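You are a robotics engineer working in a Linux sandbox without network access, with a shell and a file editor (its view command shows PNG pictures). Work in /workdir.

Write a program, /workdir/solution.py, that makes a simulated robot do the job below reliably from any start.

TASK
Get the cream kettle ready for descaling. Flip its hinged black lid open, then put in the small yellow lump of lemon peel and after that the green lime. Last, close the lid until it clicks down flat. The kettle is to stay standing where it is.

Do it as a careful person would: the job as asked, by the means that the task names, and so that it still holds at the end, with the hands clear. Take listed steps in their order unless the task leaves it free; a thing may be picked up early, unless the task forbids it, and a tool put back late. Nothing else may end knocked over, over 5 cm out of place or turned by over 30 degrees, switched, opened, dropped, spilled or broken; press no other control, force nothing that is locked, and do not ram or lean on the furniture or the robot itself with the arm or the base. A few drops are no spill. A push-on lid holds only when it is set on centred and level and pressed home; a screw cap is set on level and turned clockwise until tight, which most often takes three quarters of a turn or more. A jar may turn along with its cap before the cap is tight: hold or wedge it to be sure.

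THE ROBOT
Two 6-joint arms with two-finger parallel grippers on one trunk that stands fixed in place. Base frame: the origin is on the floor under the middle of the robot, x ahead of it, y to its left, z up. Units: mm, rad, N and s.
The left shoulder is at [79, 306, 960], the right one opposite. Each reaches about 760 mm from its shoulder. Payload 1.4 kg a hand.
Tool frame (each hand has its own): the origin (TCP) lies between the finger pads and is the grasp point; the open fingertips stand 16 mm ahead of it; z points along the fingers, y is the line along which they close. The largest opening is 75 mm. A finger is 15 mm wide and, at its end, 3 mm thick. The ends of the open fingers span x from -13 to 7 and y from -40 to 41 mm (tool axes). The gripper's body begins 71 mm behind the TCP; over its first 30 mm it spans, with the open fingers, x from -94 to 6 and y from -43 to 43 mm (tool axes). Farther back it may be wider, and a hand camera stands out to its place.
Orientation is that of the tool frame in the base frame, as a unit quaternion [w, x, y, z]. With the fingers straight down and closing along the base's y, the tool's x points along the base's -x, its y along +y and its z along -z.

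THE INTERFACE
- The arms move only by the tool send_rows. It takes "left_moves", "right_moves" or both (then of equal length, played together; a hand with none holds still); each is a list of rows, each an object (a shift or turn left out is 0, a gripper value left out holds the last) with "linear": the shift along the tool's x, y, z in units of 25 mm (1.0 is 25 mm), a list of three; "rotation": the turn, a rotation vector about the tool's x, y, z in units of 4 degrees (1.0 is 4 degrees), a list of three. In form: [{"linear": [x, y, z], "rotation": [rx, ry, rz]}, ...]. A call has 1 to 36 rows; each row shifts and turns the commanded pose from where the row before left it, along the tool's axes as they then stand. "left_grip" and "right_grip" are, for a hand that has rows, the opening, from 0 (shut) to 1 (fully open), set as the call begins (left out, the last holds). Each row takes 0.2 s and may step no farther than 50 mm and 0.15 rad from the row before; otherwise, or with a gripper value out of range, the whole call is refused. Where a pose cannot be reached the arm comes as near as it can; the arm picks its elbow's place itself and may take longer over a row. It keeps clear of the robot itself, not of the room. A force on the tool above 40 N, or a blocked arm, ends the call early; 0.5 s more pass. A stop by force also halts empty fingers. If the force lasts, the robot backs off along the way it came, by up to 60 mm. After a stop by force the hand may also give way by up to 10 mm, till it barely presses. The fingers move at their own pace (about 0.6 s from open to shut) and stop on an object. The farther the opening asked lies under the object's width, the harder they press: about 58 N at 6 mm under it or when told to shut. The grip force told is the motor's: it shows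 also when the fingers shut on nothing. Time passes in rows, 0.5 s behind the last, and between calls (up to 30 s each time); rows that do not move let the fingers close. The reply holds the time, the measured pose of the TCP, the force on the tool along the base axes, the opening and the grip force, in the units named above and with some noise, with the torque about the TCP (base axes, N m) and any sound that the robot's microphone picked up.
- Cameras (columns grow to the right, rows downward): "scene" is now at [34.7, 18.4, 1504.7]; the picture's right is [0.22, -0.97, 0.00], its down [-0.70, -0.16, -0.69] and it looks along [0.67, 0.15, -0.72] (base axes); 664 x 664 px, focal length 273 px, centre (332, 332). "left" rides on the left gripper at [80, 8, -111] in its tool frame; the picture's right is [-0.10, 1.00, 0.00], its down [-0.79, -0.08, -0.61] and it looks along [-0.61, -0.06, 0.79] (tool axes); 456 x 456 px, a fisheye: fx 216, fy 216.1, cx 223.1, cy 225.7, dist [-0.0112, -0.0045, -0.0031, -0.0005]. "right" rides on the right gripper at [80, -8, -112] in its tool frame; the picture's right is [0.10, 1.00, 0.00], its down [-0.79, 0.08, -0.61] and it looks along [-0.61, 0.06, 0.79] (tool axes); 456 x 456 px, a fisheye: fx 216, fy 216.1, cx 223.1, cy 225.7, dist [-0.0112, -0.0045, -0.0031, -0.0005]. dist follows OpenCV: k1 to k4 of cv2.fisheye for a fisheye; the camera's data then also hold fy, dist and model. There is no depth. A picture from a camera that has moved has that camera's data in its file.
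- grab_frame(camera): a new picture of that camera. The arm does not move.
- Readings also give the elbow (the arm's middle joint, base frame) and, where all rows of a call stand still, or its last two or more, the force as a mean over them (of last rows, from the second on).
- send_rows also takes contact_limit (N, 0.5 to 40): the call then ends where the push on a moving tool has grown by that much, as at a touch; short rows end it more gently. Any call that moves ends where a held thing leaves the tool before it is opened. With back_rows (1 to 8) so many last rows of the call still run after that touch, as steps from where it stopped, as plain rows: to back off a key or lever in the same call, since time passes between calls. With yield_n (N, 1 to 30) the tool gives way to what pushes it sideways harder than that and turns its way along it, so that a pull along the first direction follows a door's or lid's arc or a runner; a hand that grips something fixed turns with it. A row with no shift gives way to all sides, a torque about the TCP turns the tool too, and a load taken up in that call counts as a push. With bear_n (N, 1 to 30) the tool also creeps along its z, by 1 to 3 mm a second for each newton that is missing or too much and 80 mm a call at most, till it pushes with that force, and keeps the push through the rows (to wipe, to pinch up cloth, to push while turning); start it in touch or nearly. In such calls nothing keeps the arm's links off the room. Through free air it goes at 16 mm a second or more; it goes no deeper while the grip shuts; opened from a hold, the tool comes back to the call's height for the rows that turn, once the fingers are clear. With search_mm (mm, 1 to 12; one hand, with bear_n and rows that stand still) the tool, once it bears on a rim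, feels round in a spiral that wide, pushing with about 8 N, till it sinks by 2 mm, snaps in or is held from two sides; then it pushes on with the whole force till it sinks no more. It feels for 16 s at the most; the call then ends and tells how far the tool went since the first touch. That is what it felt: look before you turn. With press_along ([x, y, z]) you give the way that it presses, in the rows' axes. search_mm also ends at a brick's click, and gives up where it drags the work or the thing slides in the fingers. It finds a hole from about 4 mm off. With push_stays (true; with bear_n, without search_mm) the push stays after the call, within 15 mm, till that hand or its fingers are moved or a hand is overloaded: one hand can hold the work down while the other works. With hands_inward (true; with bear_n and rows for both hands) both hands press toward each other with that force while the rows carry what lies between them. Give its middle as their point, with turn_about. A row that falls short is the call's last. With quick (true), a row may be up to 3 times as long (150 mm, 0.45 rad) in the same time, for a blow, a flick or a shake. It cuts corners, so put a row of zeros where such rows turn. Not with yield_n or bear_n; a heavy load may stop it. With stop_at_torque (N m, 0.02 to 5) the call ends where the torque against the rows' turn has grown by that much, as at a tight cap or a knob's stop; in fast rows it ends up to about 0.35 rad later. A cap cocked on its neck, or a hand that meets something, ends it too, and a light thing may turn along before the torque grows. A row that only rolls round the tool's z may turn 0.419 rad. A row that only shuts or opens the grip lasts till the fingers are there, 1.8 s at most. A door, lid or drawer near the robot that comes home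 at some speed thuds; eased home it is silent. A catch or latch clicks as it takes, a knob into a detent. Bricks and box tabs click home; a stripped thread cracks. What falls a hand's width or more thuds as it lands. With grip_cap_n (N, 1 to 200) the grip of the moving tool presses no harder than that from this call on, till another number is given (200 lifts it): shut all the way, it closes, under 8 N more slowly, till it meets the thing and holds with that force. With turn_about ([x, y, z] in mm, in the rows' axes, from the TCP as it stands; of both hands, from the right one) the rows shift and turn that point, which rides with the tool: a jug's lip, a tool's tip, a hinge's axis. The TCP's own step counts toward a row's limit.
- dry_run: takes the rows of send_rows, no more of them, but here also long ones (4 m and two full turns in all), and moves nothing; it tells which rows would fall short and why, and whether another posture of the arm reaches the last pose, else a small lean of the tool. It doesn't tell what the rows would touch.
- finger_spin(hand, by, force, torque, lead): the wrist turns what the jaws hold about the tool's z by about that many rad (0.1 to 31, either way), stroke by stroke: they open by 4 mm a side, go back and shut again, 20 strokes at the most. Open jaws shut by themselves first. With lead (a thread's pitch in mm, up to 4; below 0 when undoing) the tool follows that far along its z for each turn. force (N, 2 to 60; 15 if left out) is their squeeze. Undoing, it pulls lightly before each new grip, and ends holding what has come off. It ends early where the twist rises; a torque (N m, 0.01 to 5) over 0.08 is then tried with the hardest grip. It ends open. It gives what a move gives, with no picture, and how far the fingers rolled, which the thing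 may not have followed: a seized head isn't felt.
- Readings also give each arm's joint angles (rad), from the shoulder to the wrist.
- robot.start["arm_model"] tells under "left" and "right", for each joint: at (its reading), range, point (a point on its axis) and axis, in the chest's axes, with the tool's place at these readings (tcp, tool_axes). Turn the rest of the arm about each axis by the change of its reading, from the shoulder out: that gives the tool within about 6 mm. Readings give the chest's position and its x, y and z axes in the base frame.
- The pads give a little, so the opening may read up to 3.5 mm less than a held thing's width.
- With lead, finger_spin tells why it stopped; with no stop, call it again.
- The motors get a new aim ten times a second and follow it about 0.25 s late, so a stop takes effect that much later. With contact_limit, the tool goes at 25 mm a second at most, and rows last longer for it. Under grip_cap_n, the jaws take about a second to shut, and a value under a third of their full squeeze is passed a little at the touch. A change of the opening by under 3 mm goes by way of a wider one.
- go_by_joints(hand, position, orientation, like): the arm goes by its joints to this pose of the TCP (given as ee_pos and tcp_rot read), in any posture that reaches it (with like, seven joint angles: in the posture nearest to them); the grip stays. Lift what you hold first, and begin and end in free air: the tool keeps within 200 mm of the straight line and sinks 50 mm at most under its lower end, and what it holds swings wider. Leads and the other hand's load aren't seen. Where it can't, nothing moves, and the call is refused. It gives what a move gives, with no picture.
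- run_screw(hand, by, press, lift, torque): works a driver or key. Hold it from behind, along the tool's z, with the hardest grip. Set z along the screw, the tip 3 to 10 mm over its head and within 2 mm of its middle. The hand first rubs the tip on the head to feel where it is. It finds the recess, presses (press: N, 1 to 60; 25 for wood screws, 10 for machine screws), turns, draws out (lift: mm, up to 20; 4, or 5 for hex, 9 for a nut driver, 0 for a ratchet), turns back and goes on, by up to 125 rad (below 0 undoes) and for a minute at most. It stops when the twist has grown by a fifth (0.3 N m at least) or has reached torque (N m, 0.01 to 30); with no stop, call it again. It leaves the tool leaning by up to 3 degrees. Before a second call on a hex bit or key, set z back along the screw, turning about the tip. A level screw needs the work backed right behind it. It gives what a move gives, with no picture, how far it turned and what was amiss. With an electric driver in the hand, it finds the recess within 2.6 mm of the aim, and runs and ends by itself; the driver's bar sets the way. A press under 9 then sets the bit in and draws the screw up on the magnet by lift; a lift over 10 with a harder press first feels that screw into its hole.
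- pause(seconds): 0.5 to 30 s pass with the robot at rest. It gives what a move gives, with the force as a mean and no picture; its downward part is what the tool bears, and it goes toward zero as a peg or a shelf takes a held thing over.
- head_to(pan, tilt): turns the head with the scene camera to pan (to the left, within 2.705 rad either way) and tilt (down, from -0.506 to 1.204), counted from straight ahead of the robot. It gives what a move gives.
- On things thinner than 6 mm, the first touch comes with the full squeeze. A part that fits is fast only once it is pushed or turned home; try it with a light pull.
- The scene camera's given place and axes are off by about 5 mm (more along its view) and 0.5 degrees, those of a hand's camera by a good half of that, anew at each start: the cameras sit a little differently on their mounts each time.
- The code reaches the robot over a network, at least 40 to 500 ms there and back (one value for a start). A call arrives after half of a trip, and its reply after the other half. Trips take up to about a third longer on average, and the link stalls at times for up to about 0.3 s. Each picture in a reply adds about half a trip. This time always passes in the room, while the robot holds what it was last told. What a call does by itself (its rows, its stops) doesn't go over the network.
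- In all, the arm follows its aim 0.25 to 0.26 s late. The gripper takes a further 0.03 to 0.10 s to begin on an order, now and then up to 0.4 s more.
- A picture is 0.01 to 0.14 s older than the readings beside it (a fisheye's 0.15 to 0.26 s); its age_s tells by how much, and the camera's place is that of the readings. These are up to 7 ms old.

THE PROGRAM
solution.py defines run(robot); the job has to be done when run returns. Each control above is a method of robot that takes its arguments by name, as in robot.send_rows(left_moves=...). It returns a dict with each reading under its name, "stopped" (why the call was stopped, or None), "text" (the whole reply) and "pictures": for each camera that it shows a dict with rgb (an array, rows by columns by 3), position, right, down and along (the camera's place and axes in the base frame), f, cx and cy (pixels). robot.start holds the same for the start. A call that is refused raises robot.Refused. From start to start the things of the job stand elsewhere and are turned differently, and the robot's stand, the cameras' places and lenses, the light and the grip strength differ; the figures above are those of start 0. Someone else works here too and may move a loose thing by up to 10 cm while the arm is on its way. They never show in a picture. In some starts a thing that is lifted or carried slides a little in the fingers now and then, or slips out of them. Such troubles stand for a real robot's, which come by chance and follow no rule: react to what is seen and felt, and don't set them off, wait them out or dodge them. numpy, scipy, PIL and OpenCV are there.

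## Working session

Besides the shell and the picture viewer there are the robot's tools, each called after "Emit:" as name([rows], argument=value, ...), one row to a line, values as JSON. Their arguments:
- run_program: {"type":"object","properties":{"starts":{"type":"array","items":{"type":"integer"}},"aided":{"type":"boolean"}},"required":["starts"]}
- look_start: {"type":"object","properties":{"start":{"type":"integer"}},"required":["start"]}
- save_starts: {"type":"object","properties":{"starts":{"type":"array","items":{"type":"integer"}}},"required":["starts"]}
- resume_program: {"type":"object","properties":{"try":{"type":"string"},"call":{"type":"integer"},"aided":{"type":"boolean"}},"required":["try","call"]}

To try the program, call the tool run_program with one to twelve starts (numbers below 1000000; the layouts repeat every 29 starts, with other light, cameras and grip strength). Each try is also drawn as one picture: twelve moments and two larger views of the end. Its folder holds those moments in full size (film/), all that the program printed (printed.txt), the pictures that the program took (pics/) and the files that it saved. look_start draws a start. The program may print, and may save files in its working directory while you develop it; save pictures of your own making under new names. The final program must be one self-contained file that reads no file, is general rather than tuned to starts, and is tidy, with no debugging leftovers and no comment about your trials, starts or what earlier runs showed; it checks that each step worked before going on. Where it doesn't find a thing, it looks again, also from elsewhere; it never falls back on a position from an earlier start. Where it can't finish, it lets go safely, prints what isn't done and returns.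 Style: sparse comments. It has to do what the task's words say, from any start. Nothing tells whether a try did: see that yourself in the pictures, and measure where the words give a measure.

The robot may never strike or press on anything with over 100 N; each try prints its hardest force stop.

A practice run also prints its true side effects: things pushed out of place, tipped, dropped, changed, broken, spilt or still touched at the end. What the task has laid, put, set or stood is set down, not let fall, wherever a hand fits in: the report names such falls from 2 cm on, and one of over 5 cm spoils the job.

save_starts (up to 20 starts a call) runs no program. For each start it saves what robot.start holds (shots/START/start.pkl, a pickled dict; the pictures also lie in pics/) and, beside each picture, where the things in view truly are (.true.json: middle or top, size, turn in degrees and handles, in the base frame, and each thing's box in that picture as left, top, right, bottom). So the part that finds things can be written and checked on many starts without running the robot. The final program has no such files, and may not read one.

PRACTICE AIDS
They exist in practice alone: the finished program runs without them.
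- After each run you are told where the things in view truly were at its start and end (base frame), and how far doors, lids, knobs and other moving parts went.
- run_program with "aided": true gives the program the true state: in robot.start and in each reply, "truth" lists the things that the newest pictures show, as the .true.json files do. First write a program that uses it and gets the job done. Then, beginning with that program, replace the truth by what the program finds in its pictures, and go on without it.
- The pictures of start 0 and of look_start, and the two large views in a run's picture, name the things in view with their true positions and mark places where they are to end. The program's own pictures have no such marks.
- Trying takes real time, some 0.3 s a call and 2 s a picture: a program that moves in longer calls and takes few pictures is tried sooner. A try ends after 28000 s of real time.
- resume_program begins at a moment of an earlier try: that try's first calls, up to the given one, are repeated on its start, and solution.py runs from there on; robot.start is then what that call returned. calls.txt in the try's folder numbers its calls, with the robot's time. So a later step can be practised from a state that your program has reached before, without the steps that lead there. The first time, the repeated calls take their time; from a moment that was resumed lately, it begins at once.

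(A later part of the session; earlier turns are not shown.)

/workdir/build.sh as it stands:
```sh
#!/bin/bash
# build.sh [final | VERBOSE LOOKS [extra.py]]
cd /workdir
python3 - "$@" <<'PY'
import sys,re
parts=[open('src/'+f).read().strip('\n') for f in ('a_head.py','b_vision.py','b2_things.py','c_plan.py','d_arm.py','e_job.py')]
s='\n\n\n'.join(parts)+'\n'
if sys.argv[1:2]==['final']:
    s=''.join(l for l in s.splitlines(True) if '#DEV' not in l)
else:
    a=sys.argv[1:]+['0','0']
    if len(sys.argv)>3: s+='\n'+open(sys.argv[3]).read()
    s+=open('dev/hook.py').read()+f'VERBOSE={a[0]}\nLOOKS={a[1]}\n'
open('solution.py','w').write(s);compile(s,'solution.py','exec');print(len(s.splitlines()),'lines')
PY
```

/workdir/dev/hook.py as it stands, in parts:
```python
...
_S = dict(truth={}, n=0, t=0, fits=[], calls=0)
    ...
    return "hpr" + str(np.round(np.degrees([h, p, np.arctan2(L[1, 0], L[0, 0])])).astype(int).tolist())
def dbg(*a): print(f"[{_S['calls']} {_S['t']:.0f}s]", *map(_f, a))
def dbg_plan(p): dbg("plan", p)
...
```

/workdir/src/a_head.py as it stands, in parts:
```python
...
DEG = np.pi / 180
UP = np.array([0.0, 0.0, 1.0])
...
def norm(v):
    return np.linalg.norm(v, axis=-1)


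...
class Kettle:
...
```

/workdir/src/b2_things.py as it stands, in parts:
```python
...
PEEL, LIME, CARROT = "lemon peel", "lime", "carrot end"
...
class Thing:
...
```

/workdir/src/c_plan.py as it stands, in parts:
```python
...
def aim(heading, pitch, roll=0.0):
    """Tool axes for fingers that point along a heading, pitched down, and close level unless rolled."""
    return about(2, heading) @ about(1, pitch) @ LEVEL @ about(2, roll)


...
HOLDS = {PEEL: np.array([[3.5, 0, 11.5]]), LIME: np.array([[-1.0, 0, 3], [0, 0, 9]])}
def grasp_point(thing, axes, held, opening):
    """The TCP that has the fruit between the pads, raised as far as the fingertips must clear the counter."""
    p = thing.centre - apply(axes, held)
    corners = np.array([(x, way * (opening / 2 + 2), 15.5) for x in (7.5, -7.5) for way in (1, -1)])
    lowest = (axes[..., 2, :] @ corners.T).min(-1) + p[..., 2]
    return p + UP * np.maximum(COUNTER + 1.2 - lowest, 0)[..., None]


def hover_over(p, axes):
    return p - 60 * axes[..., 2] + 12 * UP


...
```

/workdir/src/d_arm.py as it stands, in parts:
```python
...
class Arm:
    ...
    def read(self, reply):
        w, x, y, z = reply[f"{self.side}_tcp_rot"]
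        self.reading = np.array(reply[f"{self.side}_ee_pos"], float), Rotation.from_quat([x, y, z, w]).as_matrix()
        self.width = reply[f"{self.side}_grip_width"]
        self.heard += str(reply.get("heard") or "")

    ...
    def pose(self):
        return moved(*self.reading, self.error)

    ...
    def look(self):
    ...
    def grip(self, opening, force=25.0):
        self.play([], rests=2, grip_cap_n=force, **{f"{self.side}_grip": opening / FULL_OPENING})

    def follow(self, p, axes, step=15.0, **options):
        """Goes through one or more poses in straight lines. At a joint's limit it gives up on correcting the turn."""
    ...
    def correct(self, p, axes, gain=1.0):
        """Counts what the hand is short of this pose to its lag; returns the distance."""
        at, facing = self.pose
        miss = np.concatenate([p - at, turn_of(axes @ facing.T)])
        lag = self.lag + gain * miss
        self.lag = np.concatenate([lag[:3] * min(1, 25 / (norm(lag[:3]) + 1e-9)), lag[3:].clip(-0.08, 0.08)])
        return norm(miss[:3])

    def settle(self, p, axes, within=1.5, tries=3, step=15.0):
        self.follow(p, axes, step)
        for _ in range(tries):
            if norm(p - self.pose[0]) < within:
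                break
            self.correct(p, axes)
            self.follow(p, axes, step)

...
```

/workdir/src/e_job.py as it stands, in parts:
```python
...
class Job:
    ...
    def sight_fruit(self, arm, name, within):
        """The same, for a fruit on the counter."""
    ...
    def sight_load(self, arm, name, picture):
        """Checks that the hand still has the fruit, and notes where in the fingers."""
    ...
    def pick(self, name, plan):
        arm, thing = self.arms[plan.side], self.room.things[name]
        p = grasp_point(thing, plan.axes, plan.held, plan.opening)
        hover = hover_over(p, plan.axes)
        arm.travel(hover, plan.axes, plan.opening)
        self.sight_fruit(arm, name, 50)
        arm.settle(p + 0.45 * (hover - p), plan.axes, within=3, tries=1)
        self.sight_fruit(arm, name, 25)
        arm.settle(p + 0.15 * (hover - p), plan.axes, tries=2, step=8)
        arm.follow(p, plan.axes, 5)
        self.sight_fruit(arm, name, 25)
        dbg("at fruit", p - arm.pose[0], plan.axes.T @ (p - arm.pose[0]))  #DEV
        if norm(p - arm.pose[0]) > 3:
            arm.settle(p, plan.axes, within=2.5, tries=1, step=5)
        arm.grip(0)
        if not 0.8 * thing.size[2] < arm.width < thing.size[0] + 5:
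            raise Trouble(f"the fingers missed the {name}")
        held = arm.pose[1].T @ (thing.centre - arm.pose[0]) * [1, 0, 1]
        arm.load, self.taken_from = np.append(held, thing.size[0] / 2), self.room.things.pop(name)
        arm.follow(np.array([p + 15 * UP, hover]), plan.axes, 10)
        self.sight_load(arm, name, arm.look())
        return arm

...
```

Emit:
run_program(starts=[0], aided=true)

```text
start 0: the program ran to its end; ended at 175 s after 95 calls; force stops 0; side effects: none; picture: runs/017_start0/film.png
truly, at the start (base frame, mm): kettle lid middle [539.0, 141.0, 1113.0], turned to -0.0 degrees (shut 0.0, open 82.0); lemon peel middle [687.0, 300.0, 925.0], turned -94.0 degrees; kettle middle [540.0, 169.0, 1012.0], turned 90.0 degrees; lime middle [455.0, -43.0, 937.0], turned 169.0 degrees; carrot end middle [460.0, -142.0, 925.0], turned 0.0 degrees; kettle switch middle [637.0, 193.0, 936.0], turned to -0.0 degrees (shut 0.0, open 14.0); top snack drawer middle [585.0, 115.0, 746.0], slid to 0.0 (shut 0.0, open 475.0)
truly, at the end (base frame, mm): kettle lid middle [540.0, 142.0, 1113.0], turned to -0.0 degrees (shut 0.0, open 82.0); kettle middle [540.0, 170.0, 1012.0], turned 90.0 degrees; carrot end middle [460.0, -142.0, 925.0], turned 0.0 degrees
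truly, parts that move: kettle lid turns from 0 (shut) to 82 (open) degrees: -0 at the start, -0 to 82 on the way, -0 at the end; kettle switch turns from 0 (shut) to 14 (open) degrees: -0 at the start, -0 to -0 on the way, 0 at the end; top snack drawer slides from 0 (shut) to 475 (open) mm: 0 at the start, 0 to 0 on the way, 0 at the end; top utensil drawer slides from 0 (shut) to 475 (open) mm: 0 at the start, 0 to 0 on the way, 0 at the end
t right [-2.4 -0.9  3.9] 0.85
[57 108s] sight fruit lime 0.14 [-10.8   9.    3.1] (1.05 0.86 1.25 0.66)
[60 111s] mount right [-2.4 -0.9  3.9] 0.88
[60 111s] sight fruit lime 0.03 [-9.9  7.1  2.5] (1.02 0.81 1.23 0.68)
[60 111s] at fruit [-0.9  0.5 -0.7] [1.2 0.5 0.2]
[61 114s]    right 2 rows [455.9 -41.8 934.3] F [2.  2.1 1.6] w 44.30   
[63 116s] load 3 [-1.   1.9  0.6 29.5] 44.30
[63 116s] plan {cost=1.27 side=right place=[ -4.   0. 234.] axes=hpr[55, 0, 0] opening=55.30}
[65 122s] sight right q 0.82 shift [ 7.5 -5.8 -2.5] turn [ 1.7  2.3 -2.3] lid 80.5 TRUE foot [540. 138. 914.] yaw 90 lid 81.9
[65 122s] load 3 [ 0.3  2.1  1.5 29.5] 43.80
[68 126s] sight right q 0.76 shift [ 4.7 -4.5 -1.5] turn [ 1.6  2.3 -2.8] lid 80.1 TRUE foot [540. 138. 914.] yaw 90 lid 81.9
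[68 126s] load 3 [ 0.3  1.9  1.6 29.5] 43.80
[71 129s] release  TRUE foot [540. 138. 914.] yaw 90 lid 81.9
[72 131s]    right 2 rows [ 543.2  137.5 1152.7] F [2.1 1.5 1.7] w 55.70 thud  
[76 141s] survey q 0.84 shift [ 2.   2.  -0.2] turn [0.1 0.1 1. ] lid 80.0 TRUE foot [540. 138. 914.] yaw 90 lid 81.9
[76 141s] room [537.7 146.  914. ] yaw 90.6 {carrot end=([ 453.  -132.8  921.5] (460.00 -142.00 925.00))}
[76 141s] close {cost=0.04 side=left hold=(4.58 0.52 0.52 1.43)} {cost=inf}
[77 147s]    left 21 rows [ 486.8  272.  1191.7] F [2.8 1.5 1.8] w 52.20   
[78 147s] sight left q 0.87 shift [ 4.4 -9.5 -0.8] turn [-0.5  0.2 -1.6] lid 81.8 TRUE foot [540. 138. 914.] yaw 90 lid 81.9
[81 150s] sight left q 0.84 shift [  3.9 -10.   -0.8] turn [-0.6  0.3 -1.1] lid 81.9 TRUE foot [540. 138. 914.] yaw 90 lid 81.9
[84 153s] at knob  TRUE foot [540. 138. 914.] yaw 90 lid 81.9
[85 157s]    left 2 rows [ 536.   215.2 1189.6] F [-3.7  0.2  0.3] w 23.00   
[86 159s] swing 61.45 [-1.3  0.1  0.4]
[87 161s] swing 40.97 [-1.2 -0.2  0.8]
[88 163s] swing 20.48 [-1.1 -0.7  0.9]
[89 165s]    left 7 rows [ 537.3  125.1 1140.5] F [1.  1.7 0.5] w 23.00 click  
[89 165s] swing 0.00 [-0.9 -1.1  0. ]
[91 168s]    left 2 rows [ 536.2  124.1 1140.5] F [-2.   2.4 -2.7] w 51.90   
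[93 169s] lid by left q 0.79 shift [ 4.4 -8.1 -0.8] turn [-1.7 -0.  -0. ] lid -0.6 TRUE foot [540. 139. 914.] yaw 90 lid -0.0
[95 175s] survey q 0.92 shift [ 2.   0.3 -0.2] turn [ 0.1  0.2 -1.3] lid 0.1 TRUE foot [540. 139. 914.] yaw 90 lid -0.0
[95 175s] room [537.7 146.4 914. ] yaw 90.3 {carrot end=([ 453.  -132.8  921.5] (460.00 -142.00 925.00))}
Done: the lemon peel and the lime are in the kettle, and its lid is shut.
cpu 19 calls 95 time 174.8
```

View /workdir/runs/017_start0/film.png

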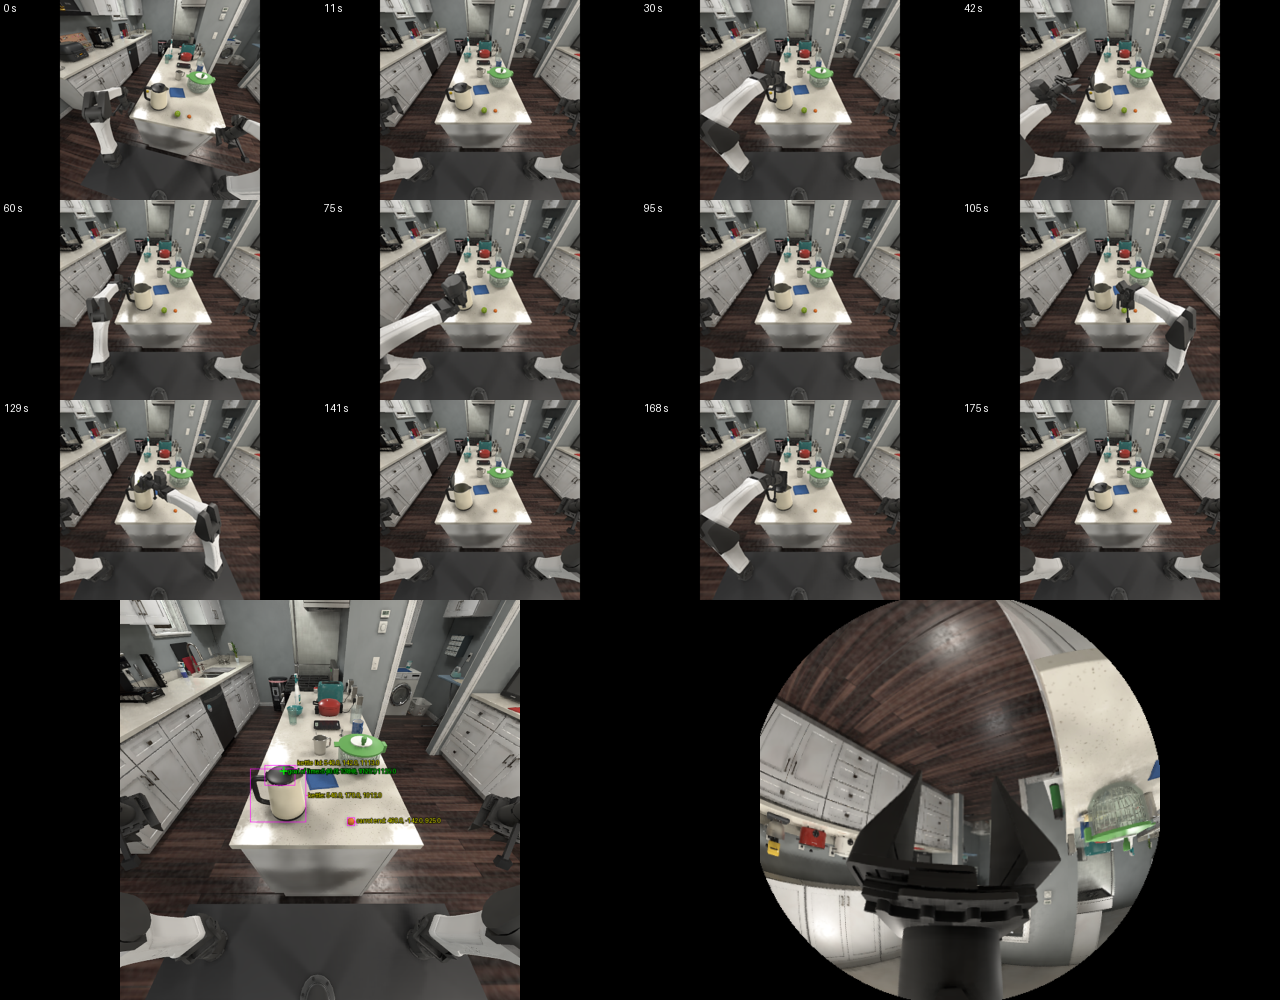

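```bash
cd /workdir && head -42 runs/017_start0/printed.txt | cut -c1-220; ls runs/017_start0 runs/017_start0/pics | head -80 | tr '\n' ' '
```

```text
[0 0s] mount left [ 2.4  1.  -1.2] 0.62
[0 0s] mount right [-2.5 -0.6  3.6] 0.67
[6 11s] survey q 0.92 shift [ 1.6  2.1 -0.1] turn [ 0.1  0.1 -0.6] lid 0.2 TRUE foot [540. 138. 914.] yaw 90 lid -0.0
[6 11s] room [537.6 146.1 914. ] yaw 90.4 {lemon peel=([682.7 309.4 921.5] (687.00 300.00 925.00)) lime=([447.4 -34.4 937. ] (455.00 -43.00 937.00)) carrot end=([ 453.  -132.8  921.5] (460.00 -142.00 925.00))}
[6 11s] open {cost=0.04 side=left hold=(4.58 0.52 0.52 1.43)} {cost=inf}
[7 18s]    left 19 rows [ 482.2  140.2 1188.5] F [-3.3  2.2 -5.3] w 52.10   
[8 18s] mount left [ 2.6  1.  -2. ] 0.70
[8 18s] sight left q 0.85 shift [ 6.  -9.1 -2. ] turn [-1.4  0.2 -0.2] lid -0.0 TRUE foot [540. 138. 914.] yaw 90 lid -0.0
[11 21s] mount left [ 2.8  1.  -2.5] 0.72
[11 21s] sight left q 0.74 shift [ 5.8 -6.7 -1.8] turn [-1.5  0.2 -0.1] lid -0.0 TRUE foot [540. 138. 914.] yaw 90 lid -0.0
[16 26s] at knob  TRUE foot [540. 138. 914.] yaw 90 lid -0.0
[17 30s]    left 2 rows [ 538.1  127.2 1138.8] F [-1.8  0.6  0.5] w 23.10   
[18 32s] swing 20.50 [-0.3  1.8  1.5]
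[19 34s] swing 41.00 [ 0.1  1.1 -0.2]
[20 36s] swing 61.50 [ 0.8  1.2 -0.2]
[21 38s] swing 82.00 [ 1.2  0.7 -0.3]
[23 40s]    left 2 rows [ 537.7  220.6 1187.3] F [-3.2 -1.1 -0.7] w 52.00   
[26 47s] survey q 0.84 shift [ 2.1  2.1 -0.2] turn [ 0.   0.1 -0.9] lid 80.1 TRUE foot [540. 138. 914.] yaw 90 lid 82.0
[26 47s] room [537.7 146.2 914. ] yaw 90.5 {lemon peel=([682.7 309.4 921.5] (687.00 300.00 925.00)) lime=([447.5 -34.4 937. ] (455.00 -43.00 937.00)) carrot end=([ 453.  -132.8  921.5] (460.00 -142.00 925.00))}
[26 47s] fetch lemon peel (0.74 inf) (1.18 0.94)
[26 47s] plan {cost=0.74 side=left axes=hpr[-19, 42, 0] held=[ 3.5  0.  11.5] opening=52.00}
[27 54s]    left 17 rows [632.4 328.3 986.2] F [-6.6 -0.6 -0.7] w 52.00   
[28 54s] mount left [ 2.8  1.  -2.4] 0.75
[28 54s] sight fruit lemon peel 0.05 [-6.8 13.6 -0.2] (1.12 1.00 0.89 0.69)
[31 57s] sight fruit lemon peel 0.03 [-5.5 11.1 -1.2] (1.16 1.00 0.88 0.70)
[34 60s] sight fruit lemon peel 0.01 [-6.4 11.6 -1. ] (1.14 0.94 0.88 0.68)
[34 60s] at fruit [ 0.1 -0.2 -2.7] [ 1.9 -0.2  1.9]
[35 63s]    left 2 rows [685.1 300.  936. ] F [-1.9  0.2 -0.2] w 29.30   
[37 65s] load 3 [ 6.9 -0.5 12.2 16. ] 29.30
[37 65s] plan {cost=1.05 side=left place=[-12.   0. 222.] axes=hpr[12, 0, 0] opening=40.30}
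[40 76s] sight left q 0.79 shift [ 5.3 -6.7 -2. ] turn [-1.4  0.2 -1.6] lid 80.9 TRUE foot [540. 138. 914.] yaw 90 lid 82.0
[40 76s] load 3 [10.2 -0.4 14.2 16. ] 27.20
[43 80s] sight left q 0.84 shift [ 7.9 -5.8 -2.1] turn [-1.3  0.4 -1.3] lid 82.6 TRUE foot [540. 138. 914.] yaw 90 lid 82.0
[43 80s] load 3 [10.1 -0.3 14.1 16. ] 27.20
[47 85s] release  TRUE foot [540. 138. 914.] yaw 90 lid 82.0
[48 86s]    left 2 rows [ 533.   125.5 1142.4] F [ 0.5 -1.8  1.7] w 40.20 thud  
[52 95s] survey q 0.84 shift [ 2.   1.9 -0.2] turn [0.1 0.1 1. ] lid 80.0 TRUE foot [540. 138. 914.] yaw 90 lid 81.9
[52 95s] room [537.7 146.1 914. ] yaw 90.5 {lime=([447.5 -34.4 937. ] (455.00 -43.00 937.00)) carrot end=([ 453.  -132.8  921.5] (460.00 -142.00 925.00))}
[52 95s] fetch lime (0.05 0.15) (1.91 1.27)
[52 95s] plan {cost=0.15 side=right axes=hpr[4, 62, 8] held=[-1.  0.  3.] opening=75.00}
[53 105s]    right 24 rows [ 417.   -38.5 1005.5] F [-3.1 -2.9 -1.3] w 75.10   
[54 105s] mount right [-2.4 -0.9  3.9] 0.80
runs/017_start0: calls.txt film film.png fit_006.jpg fit_008.jpg fit_011.jpg fit_026.jpg fit_040.jpg fit_043.jpg fit_052.jpg fit_065.jpg fit_068.jpg fit_076.jpg fit_078.jpg fit_081.jpg fit_093.jpg fit_095.jpg fits.pkl pics printed.txt solution.py  runs/017_start0/pics: 000_left.json 000_left.png 000_right.json 000_right.png 000_scene.json 000_scene.png 007_scene.json 007_scene.png 010_left.json 010_left.png 013_left.json 013_left.png 019_left.json 019_left.png 032_scene.json 032_scene.png 035_left.json 035_left.png 038_left.json 038_left.png 042_left.json 042_left.png 045_left.json 045_left.png 050_left.json 050_left.png 053_left.json 053_left.png 058_left.json 058_left.png 065_scene.json 065_scene.png 068_right.json 068_right.png 071_right.json 071_right.png 075_right.json 075_right.png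 078_right.json 078_right.png 081_right.json 081_right.png 084_right.json 084_right.png 088_right.json 088_right.png 094_scene.json 094_scene.png 096_left.json 096_left.png 100_left.json 100_left.png 103_left.json 103_left.png 114_left.json 114_left.png 
```

```bash
cd /workdir && R=runs/017_start0/pics && python3 - <<'E'
import cv2,numpy as np
R='/workdir/runs/017_start0/pics/'
T=[]
for n in ('042_left','045_left','050_left','058_left','075_right','078_right','081_right','088_right'):
    im=cv2.imread(R+n+'.png')[::-1,::-1]
    im=cv2.resize(np.ascontiguousarray(im[110:350,112:352]),(400,400),interpolation=cv2.INTER_CUBIC)
    im=(255*(im/255)**0.7).astype(np.uint8)
    cv2.putText(im,n,(5,20),0,0.6,(0,255,255),2);T.append(im)
cv2.imwrite('dev/v.png',np.vstack([np.hstack(T[:4]),np.hstack(T[4:])]))
E
```

```text
(no output)
```

View /workdir/dev/v.png

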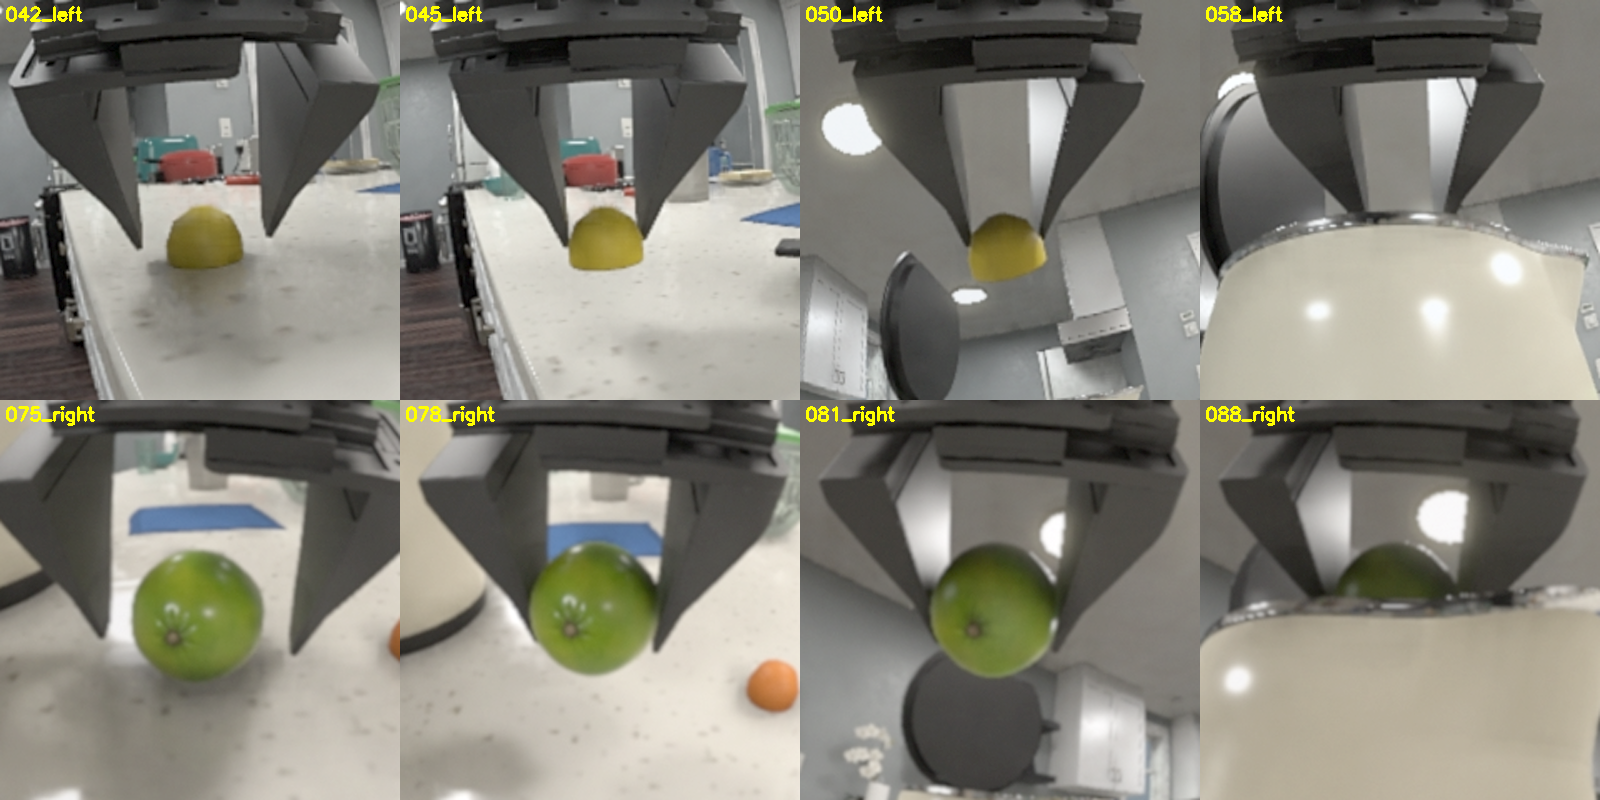

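```bash
cd /workdir && sed -n 28,52p runs/017_start0/calls.txt | cut -c1-200; cat dev/x_park.py
```

```text
28 53.9 s grab_frame
29 55.8 s send_rows
30 56.9 s send_rows
31 57.0 s grab_frame
32 58.6 s send_rows
33 60.1 s send_rows
34 60.2 s grab_frame
35 62.6 s send_rows
36 65.1 s send_rows
37 65.2 s grab_frame
38 74.6 s send_rows
39 76.1 s send_rows
40 76.2 s grab_frame
41 78.5 s send_rows
42 79.6 s send_rows
43 79.7 s grab_frame
44 82.6 s send_rows
45 83.6 s send_rows
46 84.7 s send_rows
47 84.8 s grab_frame
48 86.1 s send_rows
49 87.2 s send_rows
50 90.0 s send_rows
51 95.2 s send_rows
52 95.4 s grab_frame
def run(robot):
    room=Room();arm=Arm(robot,'left',room);room.arms['left']=arm
    room.kettle=Kettle([546,50,914],-167*DEG,82*DEG)
    np.set_printoptions(precision=2)
    print(robot.start['left_joint angles'],inverse('left',*arm.pose))
    play=arm.play
    def slow(way,step=15.,**o):
        way=list(way)
        for i in range(0,len(way),4):
            play(way[i:i+4],step)
            r=robot.pause(seconds=0.5)
            print(i,inverse('left',*way[i:i+4][-1])[0],np.array(r['left_joint angles']),norm(arm.reading[0]-way[i:i+4][-1][0]).round())
    arm.play=slow
    arm.park()
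```

```bash
cd /workdir && cat > dev/x_peel.py <<'E'
def run(robot):
    job=Job(robot);room=job.room;arm=job.arms['left'];job.arms['right'].parked=True
    arm.mount=np.array([2.8,1,-2.4]);arm.matches=[0]*4
    room.kettle=Kettle([537.7,146.2,914],90.5*DEG,82*DEG)
    thing=room.things[PEEL]=Thing(PEEL,[682.7,309.4,921.5])
    axes=aim(-19*DEG,42*DEG);held=HOLDS[PEEL][0]
    for down,force in ((0,25),(0,8),(3,25),(3,8),(6,25),(6,8),(6,50)):
        p=grasp_point(thing,axes,held,52);hover=hover_over(p,axes)
        arm.settle(p+0.45*(hover-p),axes,within=3,tries=1)
        job.sight_fruit(arm,PEEL,40)
        arm.settle(p+0.15*(hover-p),axes,tries=2,step=8)
        arm.follow(p-down*UP,axes,5)
        job.sight_fruit(arm,PEEL,25)
        dbg('== down',down,'force',force,'miss',p-arm.pose[0],'F',np.array(robot.pause(seconds=0.5)['left_force']))
        arm.grip(0,force)
        arm.load=np.append(arm.pose[1].T@(thing.centre-arm.pose[0]),16)
        arm.follow(p+25*UP,axes,10)
        job.sight_load(arm,PEEL,arm.look())
        for t in (5,15):
            arm.read(robot.pause(seconds=t));dbg('w',arm.width)
        job.sight_load(arm,PEEL,arm.look())
        arm.follow(p+2*UP,axes,4);arm.grip(52);arm.load=None
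E
./build.sh 0 0 dev/x_peel.py
```

```text
1638 lines
```

Emit:
resume_program(try="017_start0", call=30, aided=true)

```text
start 0: the program ran to its end; ended at 328 s after 118 calls; force stops 0; side effects: none; picture: runs/018_start0/film.png
truly, at the start (base frame, mm): kettle lid middle [539.0, 141.0, 1113.0], turned to -0.0 degrees (shut 0.0, open 82.0); lemon peel middle [687.0, 300.0, 925.0], turned -94.0 degrees; kettle middle [540.0, 169.0, 1012.0], turned 90.0 degrees; lime middle [455.0, -43.0, 937.0], turned 169.0 degrees; carrot end middle [460.0, -142.0, 925.0], turned 0.0 degrees; kettle switch middle [637.0, 193.0, 936.0], turned to -0.0 degrees (shut 0.0, open 14.0); top snack drawer middle [585.0, 115.0, 746.0], slid to 0.0 (shut 0.0, open 475.0)
truly, at the end (base frame, mm): kettle lid middle [539.0, 191.0, 1170.0], turned to 82.0 degrees (shut 0.0, open 82.0); lemon peel middle [718.0, 287.0, 925.0], turned -99.0 degrees; kettle middle [540.0, 170.0, 1012.0], turned 90.0 degrees; lime middle [455.0, -43.0, 937.0], turned 169.0 degrees; kettle switch middle [637.0, 194.0, 936.0], turned to 0.0 degrees (shut 0.0, open 14.0); top snack drawer middle [585.0, 115.0, 746.0], slid to 0.0 (shut 0.0, open 475.0); blue dish cloth middle [752.0, -17.0, 915.0]; top utensil drawer middle [1000.0, 116.0, 746.0], slid to 0.0 (shut 0.0, open 475.0); carrot end middle [460.0, -142.0, 925.0], turned 0.0 degrees
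truly, parts that move: kettle lid turns from 0 (shut) to 82 (open) degrees: -0 at the start, -0 to 82 on the way, 82 at the end; kettle switch turns from 0 (shut) to 14 (open) degrees: -0 at the start, -0 to -0 on the way, 0 at the end; top snack drawer slides from 0 (shut) to 475 (open) mm: 0 at the start, 0 to 0 on the way, 0 at the end; top utensil drawer slides from 0 (shut) to 475 (open) mm: 0 at the start, 0 to 0 on the way, 0 at the end
 (1.17 1.00 0.89 0.69)
[42 142s] sight fruit lemon peel 0.01 [-16.5  15.9   0.7] (1.03 1.00 0.89 0.70)
[43 143s] == down 3 force 25 miss [ 1.7 -2.9  0.2] F [-8.5  0.1 -1.2]
[44 146s]    left 2 rows [693.4 298.5 931. ] F [-1.9  0.   0.3] w 29.60   
[46 147s] load 3 [ 0.6 -0.5 10.9 16. ] 29.60
[47 153s] w 29.60
[48 169s] w 29.60
[49 169s] load 3 [ 0.7 -0.7 11.  16. ] 29.60
[51 173s]    left 2 rows [697.2 294.2 931.6] F [0.8 0.7 0.3] w 51.50   
[54 175s] sight fruit lemon peel 0.01 [-20.1  15.5  -2.3] (1.17 1.00 0.89 0.69)
[59 181s] sight fruit lemon peel 0.00 [-20.2  18.1   0.7] (1.03 1.00 0.89 0.68)
[60 182s] == down 3 force 8 miss [ 2.6 -3.6  0.2] F [-9.1  0.7 -1.8]
[61 185s]    left 2 rows [698.8 296.5 930.8] F [-2.   0.7  0.4] w 30.30   
[63 186s] load 3 [ 0.9 -1.   9.2 16. ] 30.30
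[64 192s] w 30.30
[65 208s] w 30.30
[66 208s] load 3 [ 1.2 -0.6  9.4 16. ] 30.30
[68 212s]    left 2 rows [698.6 294.2 931.6] F [0.1 0.1 0.3] w 52.20   
[71 215s] sight fruit lemon peel 0.03 [-22.5  16.8  -2.5] (1.17 1.00 0.88 0.69)
[76 221s] sight fruit lemon peel 0.03 [-24.8  20.4   0.7] (1.04 1.00 0.90 0.69)
[77 222s] == down 6 force 25 miss [ 4.9 -3.6  0.1] F [-8.3  0.5 -0.4]
[78 224s]    left 2 rows [700.  293.5 931. ] F [-3.9 -0.1  1. ] w 29.90   
[80 226s] load 3 [-0.5 -0.6 11.7 16. ] 29.90
[81 232s] w 29.90
[82 247s] w 29.90
[83 247s] load 3 [-0.2 -0.7 11.9 16. ] 29.90
[85 252s]    left 2 rows [703.6 292.3 931.7] F [-0.5 -0.7  0. ] w 51.40   
[88 254s] sight fruit lemon peel 0.01 [-27.8  18.9  -2.8] (1.17 1.00 0.88 0.70)
[93 260s] sight fruit lemon peel 0.02 [-29.3  22.2   0.3] (1.05 1.00 0.88 0.71)
[94 261s] == down 6 force 8 miss [ 0.6 -5.   0.5] F [-8.2  0.4 -0.7]
[95 264s]    left 2 rows [705.9 293.5 930.8] F [-4.4 -0.3  0.9] w 29.90   
[97 265s] load 3 [ 0.2 -0.6 11.4 16. ] 29.90
[98 271s] w 29.90
[99 287s] w 29.90
[100 287s] load 3 [ 0.4 -0.9 11.5 16. ] 29.90
[102 291s]    left 2 rows [708.9 292.  931.9] F [4.3 1.1 0.4] w 52.40   
[105 293s] sight fruit lemon peel 0.01 [-29.8  18.8  -2.4] (1.16 1.00 0.88 0.69)
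[109 298s] sight fruit lemon peel 0.03 [-32.4  21.9  -1.2] (1.16 0.98 0.89 0.62)
[110 300s] == down 6 force 50 miss [ 5.  -3.9  2. ] F [-6.6  0.   0.8]
[111 301s]    left 2 rows [708.2 294.  931.1] F [-6.5  0.   1.6] w 28.80   
[113 303s] load 3 [ 0.2 -0.7 12.1 16. ] 28.80
[114 309s] w 28.80
[115 324s] w 28.80
[116 324s] load 3 [ 0.2 -0.7 12.1 16. ] 28.80
[118 328s]    left 2 rows [708.5 289.3 932. ] F [-2.6  0.4 -0.5] w 51.60   
cpu 3 calls 118 time 328.1
```

```bash
cd /workdir && head -22 runs/018_start0/printed.txt | cut -c1-200; python3 - <<'E'
import cv2,numpy as np,glob,json
R='/workdir/runs/018_start0/pics/'
F=sorted(glob.glob(R+'*_left.png'));print([f[-12:-9] for f in F])
T=[]
for f in [F[i] for i in (-27,-26,-19,-18,-11,-10,-3,-2)]:
    im=cv2.imread(f)[::-1,::-1]
    im=cv2.resize(np.ascontiguousarray(im[170:310,162:302]),(400,400),interpolation=cv2.INTER_CUBIC)
    im=(255*(im/255)**0.7).astype(np.uint8)
    cv2.putText(im,f[-12:-9],(5,20),0,0.6,(0,255,255),2);T.append(im)
cv2.imwrite('dev/v.png',np.vstack([np.hstack(T[:4]),np.hstack(T[4:])]))
E
```

```text
[3 59s] sight fruit lemon peel 0.06 [-6.9  9.4 -2. ] (1.16 1.00 0.89 0.68)
[8 64s] sight fruit lemon peel 0.01 [-7.4 11.7 -0.8] (1.16 0.98 0.89 0.62)
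[9 66s] == down 0 force 25 miss [ 3.6 -3.1  1.8] F [-8.7 -0.2  0.2]
[10 68s]    left 2 rows [684.4 302.5 930.9] F [3.5 0.7 1.3] w 29.60   
[12 69s] load 3 [ 0.7 -0.5 10.4 16. ] 29.60
[13 75s] w 29.60
[14 91s] w 29.40
[15 91s] load 3 [ 1.  -0.7 10.6 16. ] 29.40
[17 95s]    left 2 rows [685.3 299.4 931.3] F [ 0.7 -0.8 -0.2] w 51.70   
[20 97s] sight fruit lemon peel 0.01 [-7.3 10.4 -2.3] (1.17 1.00 0.88 0.70)
[25 103s] sight fruit lemon peel 0.03 [-10.8  14.8  -0.8] (1.16 1.00 0.88 0.66)
[26 104s] == down 0 force 8 miss [ 1.5 -5.6 -1.6] F [-8.4  0.1 -1.4]
[27 107s]    left 2 rows [686.2 301.4 934.2] F [-2.6  0.7  0.8] w 30.70   
[29 108s] load 3 [ 2.3 -0.4 14.8 16. ] 30.70
[30 114s] w 30.70
[31 130s] w 30.70
[32 130s] load 3 [ 2.3 -0.8 14.7 16. ] 30.70
[34 134s]    left 2 rows [692.2 297.1 934.4] F [0.1 0.4 0.3] w 51.90   
[37 136s] sight fruit lemon peel 0.01 [-15.8  12.6  -2.3] (1.17 1.00 0.89 0.69)
[42 142s] sight fruit lemon peel 0.01 [-16.5  15.9   0.7] (1.03 1.00 0.89 0.70)
[43 143s] == down 3 force 25 miss [ 1.7 -2.9  0.2] F [-8.5  0.1 -1.2]
[44 146s]    left 2 rows [693.4 298.5 931. ] F [-1.9  0.   0.3] w 29.60   
['042', '048', '052', '057', '063', '069', '074', '079', '084', '090', '095', '099', '104', '110', '114', '119', '124', '130', '134', '138', '143', '148', '153', '157', '162', '166', '171', '175']
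```

View /workdir/dev/v.png

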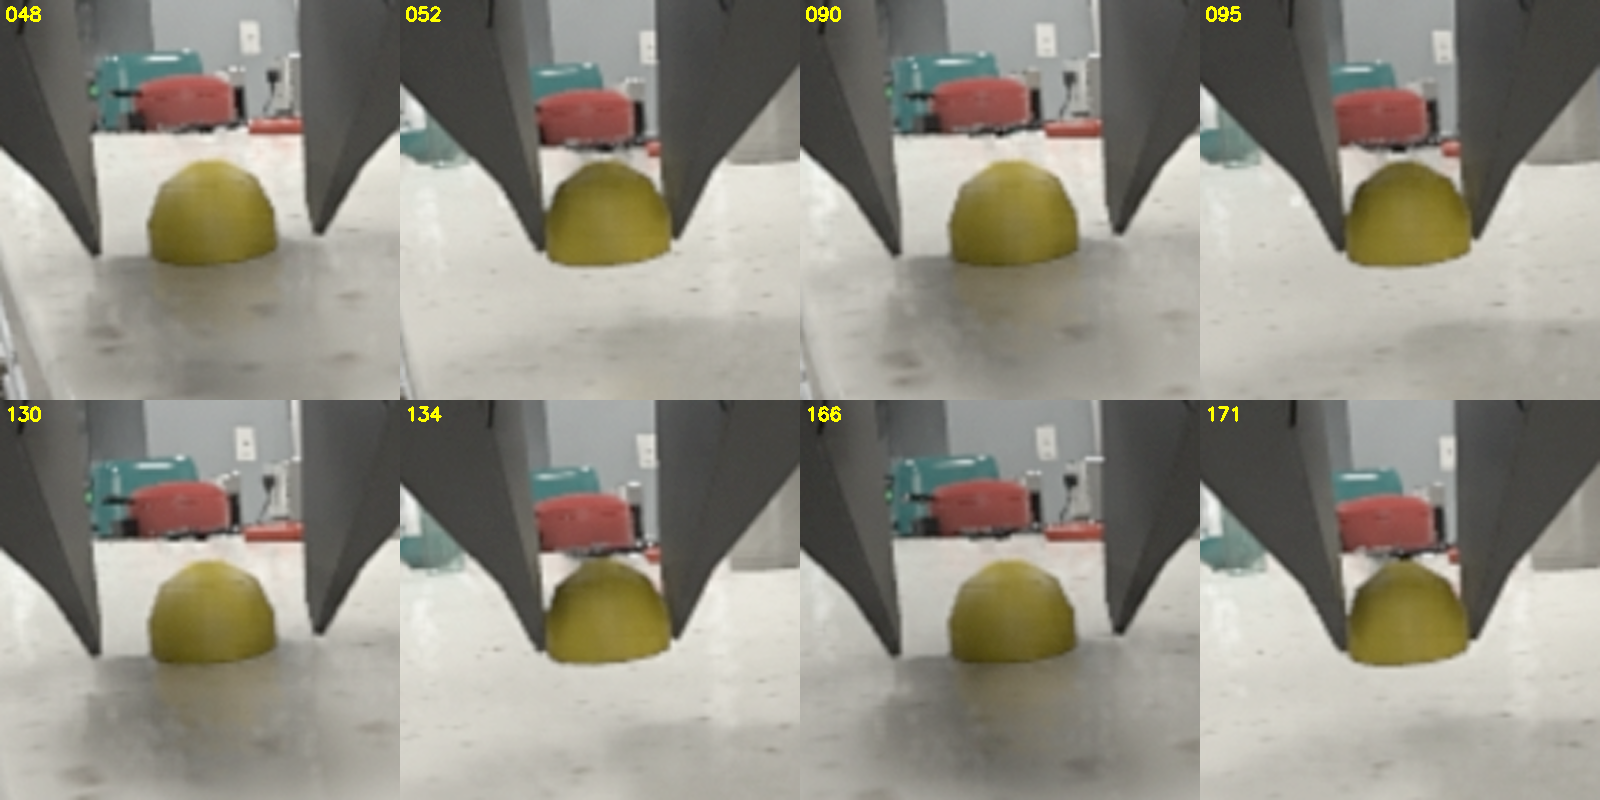

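```bash
cd /workdir && cat > dev/ed.py <<'E'
def sub(f,a,b,n=1):
    f='/workdir/'+f;s=open(f).read();assert s.count(a)>=1,(f,a);open(f,'w').write(s.replace(a,b) if n==0 else s.replace(a,b,n))
E
python3 - <<'E'
exec(open('/workdir/dev/ed.py').read())
f='src/e_job.py'
sub(f,'''        arm.follow(p, plan.axes, 5)
        self.sight_fruit(arm, name, 25)
        dbg("at fruit", p - arm.pose[0], plan.axes.T @ (p - arm.pose[0]))  #DEV
        if norm(p - arm.pose[0]) > 3:
            arm.settle(p, plan.axes, within=2.5, tries=1, step=5)
        arm.grip(0)
''','''        sink = 5 * UP * (name == PEEL)
        arm.follow(p - sink, plan.axes, 5)
        self.sight_fruit(arm, name, 25)
        dbg("at fruit", p - arm.pose[0], plan.axes.T @ (p - arm.pose[0]))  #DEV
        if norm(p - arm.pose[0]) > 4:
            arm.correct(p, plan.axes)
            arm.follow(p - sink, plan.axes, 5)
        arm.grip(0, 18)
''')
f='dev/hook.py'
sub(f,'''def dbg(*a): print(f"[{_S['calls']} {_S['t']:.0f}s]", *map(_f, a))''','''_print = print
def dbg(*a):
    with open('log.txt', 'a') as f: _print(f"[{_S['calls']} {_S['t']:.0f}s]", *map(_f, a), file=f)
def print(*a): dbg('PRINT', *a); _print(*a)''')
E
./build.sh 0 1
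```

```text
1620 lines
```

Emit:
run_program(starts=[1,2,3,4,7,9], aided=true)

```text
start 1: the program ran to its end; ended at 180 s after 97 calls; force stops 0; side effects: none; picture: runs/019_start1/film.png
truly, at the start (base frame, mm): kettle lid middle [552.0, -83.0, 1113.0], turned to -0.0 degrees (shut 0.0, open 82.0); lemon peel middle [583.0, 133.0, 925.0], turned 171.0 degrees; kettle middle [557.0, -55.0, 1012.0], turned 81.0 degrees; lime middle [660.0, -266.0, 937.0], turned -73.0 degrees; carrot end middle [409.0, -320.0, 925.0], turned 0.0 degrees; top snack drawer middle [585.0, 115.0, 746.0], slid to 0.0 (shut 0.0, open 475.0)
truly, at the end (base frame, mm): kettle lid middle [551.0, -82.0, 1113.0], turned to -0.0 degrees (shut 0.0, open 82.0); kettle middle [556.0, -55.0, 1012.0], turned 81.0 degrees; carrot end middle [409.0, -320.0, 925.0], turned 0.0 degrees
truly, parts that move: kettle lid turns from 0 (shut) to 82 (open) degrees: -0 at the start, -0 to 82 on the way, -0 at the end; top snack drawer slides from 0 (shut) to 475 (open) mm: 0 at the start, 0 to 0 on the way, 0 at the end; salad spinner crank turns from 0 (shut) to 360 (open) degrees: 0 at the start, 0 to 0 on the way, 0 at the end; salad spinner lid turns from 0 (shut) to 100 (open) degrees: -0 at the start, -0 to -0 on the way, -0 at the end; spinner basket turns from 0 (shut) to 360 (open) degrees: 0 at the start, 0 to 0 on the way, 0 at the end; kettle switch turns from 0 (shut) to 14 (open) degrees: 0 at the start, 0 to 0 on the way, 0 at the end; middle snack drawer slides from 0 (shut) to 475 (open) mm: 0 at the start, 0 to 0 on the way, 0 at the end
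Done: the lemon peel and the lime are in the kettle, and its lid is shut.
cpu 18 calls 97 time 180.0

start 2: the program ran to its end; ended at 184 s after 104 calls; force stops 0; side effects: none; picture: runs/019_start2/film.png
truly, at the start (base frame, mm): kettle lid middle [539.0, 137.0, 1113.0], turned to -0.0 degrees (shut 0.0, open 82.0); lemon peel middle [661.0, 289.0, 925.0], turned -175.0 degrees; kettle middle [540.0, 165.0, 1012.0], turned 90.0 degrees; lime middle [528.0, -16.0, 937.0], turned -157.0 degrees; carrot end middle [460.0, -146.0, 925.0], turned 0.0 degrees; top snack drawer middle [585.0, 115.0, 746.0], slid to 0.0 (shut 0.0, open 475.0)
truly, at the end (base frame, mm): kettle lid middle [546.0, 145.0, 1113.0], turned to -0.0 degrees (shut 0.0, open 82.0); kettle middle [541.0, 173.0, 1012.0], turned 102.0 degrees; carrot end middle [460.0, -146.0, 925.0], turned 0.0 degrees
truly, parts that move: kettle lid turns from 0 (shut) to 82 (open) degrees: -0 at the start, -0 to 82 on the way, -0 at the end; top snack drawer slides from 0 (shut) to 475 (open) mm: 0 at the start, 0 to 0 on the way, 0 at the end; kettle switch turns from 0 (shut) to 14 (open) degrees: 0 at the start, 0 to 0 on the way, 0 at the end; top utensil drawer slides from 0 (shut) to 475 (open) mm: 0 at the start, 0 to 0 on the way, 0 at the end; spinner basket turns from 0 (shut) to 360 (open) degrees: 0 at the start, 0 to 0 on the way, 0 at the end; salad spinner crank turns from 0 (shut) to 360 (open) degrees: 0 at the start, 0 to 0 on the way, 0 at the end; salad spinner lid turns from 0 (shut) to 100 (open) degrees: -0 at the start, -0 to -0 on the way, -0 at the end
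Done: the lemon peel and the lime are in the kettle, and its lid is shut.
cpu 19 calls 104 time 184.2

start 3: the program ran to its end; ended at 222 s after 99 calls; force stops 0; side effects: none; picture: runs/019_start3/film.png
truly, at the start (base frame, mm): kettle lid middle [414.0, -61.0, 1113.0], turned to -0.0 degrees (shut 0.0, open 82.0); lemon peel middle [510.0, 208.0, 925.0], turned 170.0 degrees; kettle middle [412.0, -89.0, 1012.0], turned -94.0 degrees; lime middle [646.0, -239.0, 937.0], turned -38.0 degrees; carrot end middle [460.0, -362.0, 925.0], turned 0.0 degrees; kettle switch middle [314.0, -107.0, 936.0], turned to -0.0 degrees (shut 0.0, open 14.0); top snack drawer middle [585.0, 115.0, 746.0], slid to 0.0 (shut 0.0, open 475.0)
truly, at the end (base frame, mm): kettle lid middle [418.0, -68.0, 1113.0], turned to -0.0 degrees (shut 0.0, open 82.0); lemon peel middle [441.0, -116.0, 953.0], turned 83.0 degrees; kettle middle [413.0, -95.0, 1012.0], turned -100.0 degrees; carrot end middle [460.0, -362.0, 925.0], turned 0.0 degrees; kettle switch middle [314.0, -102.0, 936.0], turned to 0.0 degrees (shut 0.0, open 14.0)
truly, parts that move: kettle lid turns from 0 (shut) to 82 (open) degrees: -0 at the start, -0 to 82 on the way, -0 at the end; kettle switch turns from 0 (shut) to 14 (open) degrees: -0 at the start, -0 to -0 on the way, 0 at the end; top snack drawer slides from 0 (shut) to 475 (open) mm: 0 at the start, 0 to 0 on the way, 0 at the end; spinner basket turns from 0 (shut) to 360 (open) degrees: 0 at the start, 0 to 0 on the way, 0 at the end; salad spinner crank turns from 0 (shut) to 360 (open) degrees: 0 at the start, 0 to 0 on the way, 0 at the end; salad spinner lid turns from 0 (shut) to 100 (open) degrees: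 -0 at the start, -0 to -0 on the way, -0 at the end
Done: the lemon peel and the lime are in the kettle, and its lid is shut.
cpu 31 calls 99 time 221.5

start 4: the program ran to its end; ended at 236 s after 107 calls; force stops 0; side effects: none; picture: runs/019_start4/film.png
truly, at the start (base frame, mm): kettle lid middle [501.0, 3.0, 1113.0], turned to -0.0 degrees (shut 0.0, open 82.0); lemon peel middle [530.0, 138.0, 925.0], turned 88.0 degrees; kettle middle [529.0, 5.0, 1012.0], turned 5.0 degrees; lime middle [609.0, -224.0, 937.0], turned -155.0 degrees; carrot end middle [460.0, -231.0, 925.0], turned 0.0 degrees; top snack drawer middle [585.0, 65.0, 746.0], slid to 0.0 (shut 0.0, open 475.0); kettle switch middle [561.0, -90.0, 936.0], turned to -0.0 degrees (shut 0.0, open 14.0)
truly, at the end (base frame, mm): kettle lid middle [498.0, 9.0, 1113.0], turned to -0.0 degrees (shut 0.0, open 82.0); kettle middle [526.0, 14.0, 1012.0], turned 11.0 degrees; carrot end middle [460.0, -231.0, 925.0], turned 0.0 degrees
truly, parts that move: kettle lid turns from 0 (shut) to 82 (open) degrees: -0 at the start, -0 to 82 on the way, -0 at the end; top snack drawer slides from 0 (shut) to 475 (open) mm: 0 at the start, 0 to 0 on the way, 0 at the end; kettle switch turns from 0 (shut) to 14 (open) degrees: -0 at the start, -0 to -0 on the way, 0 at the end; salad spinner crank turns from 0 (shut) to 360 (open) degrees: 0 at the start, 0 to 0 on the way, 0 at the end; salad spinner lid turns from 0 (shut) to 100 (open) degrees: -0 at the start, -0 to -0 on the way, -0 at the end; spinner basket turns from 0 (shut) to 360 (open) degrees: 0 at the start, 0 to 0 on the way, 0 at the end
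Done: the lemon peel and the lime are in the kettle, and its lid is shut.
cpu 27 calls 107 time 235.4

start 7: the program ran to its end; ended at 189 s after 95 calls; force stops 0; side effects: none; picture: runs/019_start7/film.png
truly, at the start (base frame, mm): kettle lid middle [579.0, -47.0, 1113.0], turned to -0.0 degrees (shut 0.0, open 82.0); lemon peel middle [677.0, 252.0, 925.0], turned -126.0 degrees; kettle middle [558.0, -66.0, 1012.0], turned -136.0 degrees; lime middle [678.0, -276.0, 937.0], turned 124.0 degrees; carrot end middle [560.0, -264.0, 925.0], turned 0.0 degrees; kettle switch middle [474.0, -14.0, 936.0], turned to -0.0 degrees (shut 0.0, open 14.0); top snack drawer middle [685.0, 115.0, 746.0], slid to 0.0 (shut 0.0, open 475.0)
truly, at the end (base frame, mm): kettle lid middle [575.0, -56.0, 1113.0], turned to -0.0 degrees (shut 0.0, open 82.0); kettle middle [553.0, -73.0, 1012.0], turned -142.0 degrees; carrot end middle [560.0, -264.0, 925.0], turned 0.0 degrees
truly, parts that move: kettle lid turns from 0 (shut) to 82 (open) degrees: -0 at the start, -0 to 82 on the way, -0 at the end; kettle switch turns from 0 (shut) to 14 (open) degrees: -0 at the start, -0 to -0 on the way, 0 at the end; top snack drawer slides from 0 (shut) to 475 (open) mm: 0 at the start, 0 to 0 on the way, 0 at the end; salad spinner crank turns from 0 (shut) to 360 (open) degrees: 0 at the start, 0 to 0 on the way, 0 at the end; salad spinner lid turns from 0 (shut) to 100 (open) degrees: -0 at the start, -0 to -0 on the way, -0 at the end; spinner basket turns from 0 (shut) to 360 (open) degrees: 0 at the start, 0 to 0 on the way, 0 at the end
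Done: the lemon peel and the lime are in the kettle, and its lid is shut.
cpu 30 calls 95 time 188.4

start 9: the program ran to its end; ended at 222 s after 102 calls; force stops 0; side effects: none; picture: runs/019_start9/film.png
truly, at the start (base frame, mm): kettle lid middle [445.0, 98.0, 1113.0], turned to -0.0 degrees (shut 0.0, open 82.0); lemon peel middle [549.0, 301.0, 925.0], turned 74.0 degrees; kettle middle [433.0, 123.0, 1012.0], turned 117.0 degrees; lime middle [554.0, -195.0, 937.0], turned -93.0 degrees; kettle switch middle [507.0, 189.0, 936.0], turned to -0.0 degrees (shut 0.0, open 14.0); carrot end middle [351.0, -270.0, 925.0], turned 0.0 degrees; top snack drawer middle [535.0, 165.0, 746.0], slid to 0.0 (shut 0.0, open 475.0)
truly, at the end (base frame, mm): kettle lid middle [443.0, 97.0, 1113.0], turned to -0.0 degrees (shut 0.0, open 82.0); kettle middle [431.0, 122.0, 1012.0], turned 116.0 degrees; carrot end middle [351.0, -270.0, 925.0], turned 0.0 degrees
truly, parts that move: kettle lid turns from 0 (shut) to 82 (open) degrees: -0 at the start, -0 to 81.8 on the way, -0 at the end; kettle switch turns from 0 (shut) to 14 (open) degrees: -0 at the start, -0 to -0 on the way, 0 at the end; top snack drawer slides from 0 (shut) to 475 (open) mm: 0 at the start, 0 to 0 on the way, 0 at the end; spinner basket turns from 0 (shut) to 360 (open) degrees: 0 at the start, 0 to 0 on the way, 0 at the end; salad spinner crank turns from 0 (shut) to 360 (open) degrees: 0 at the start, 0 to 0 on the way, 0 at the end; salad spinner lid turns from 0 (shut) to 100 (open) degrees: -0 at the start, -0 to -0 on the way, -0 at the end
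Done: the lemon peel and the lime are in the kettle, and its lid is shut.
cpu 35 calls 102 time 221.4
```

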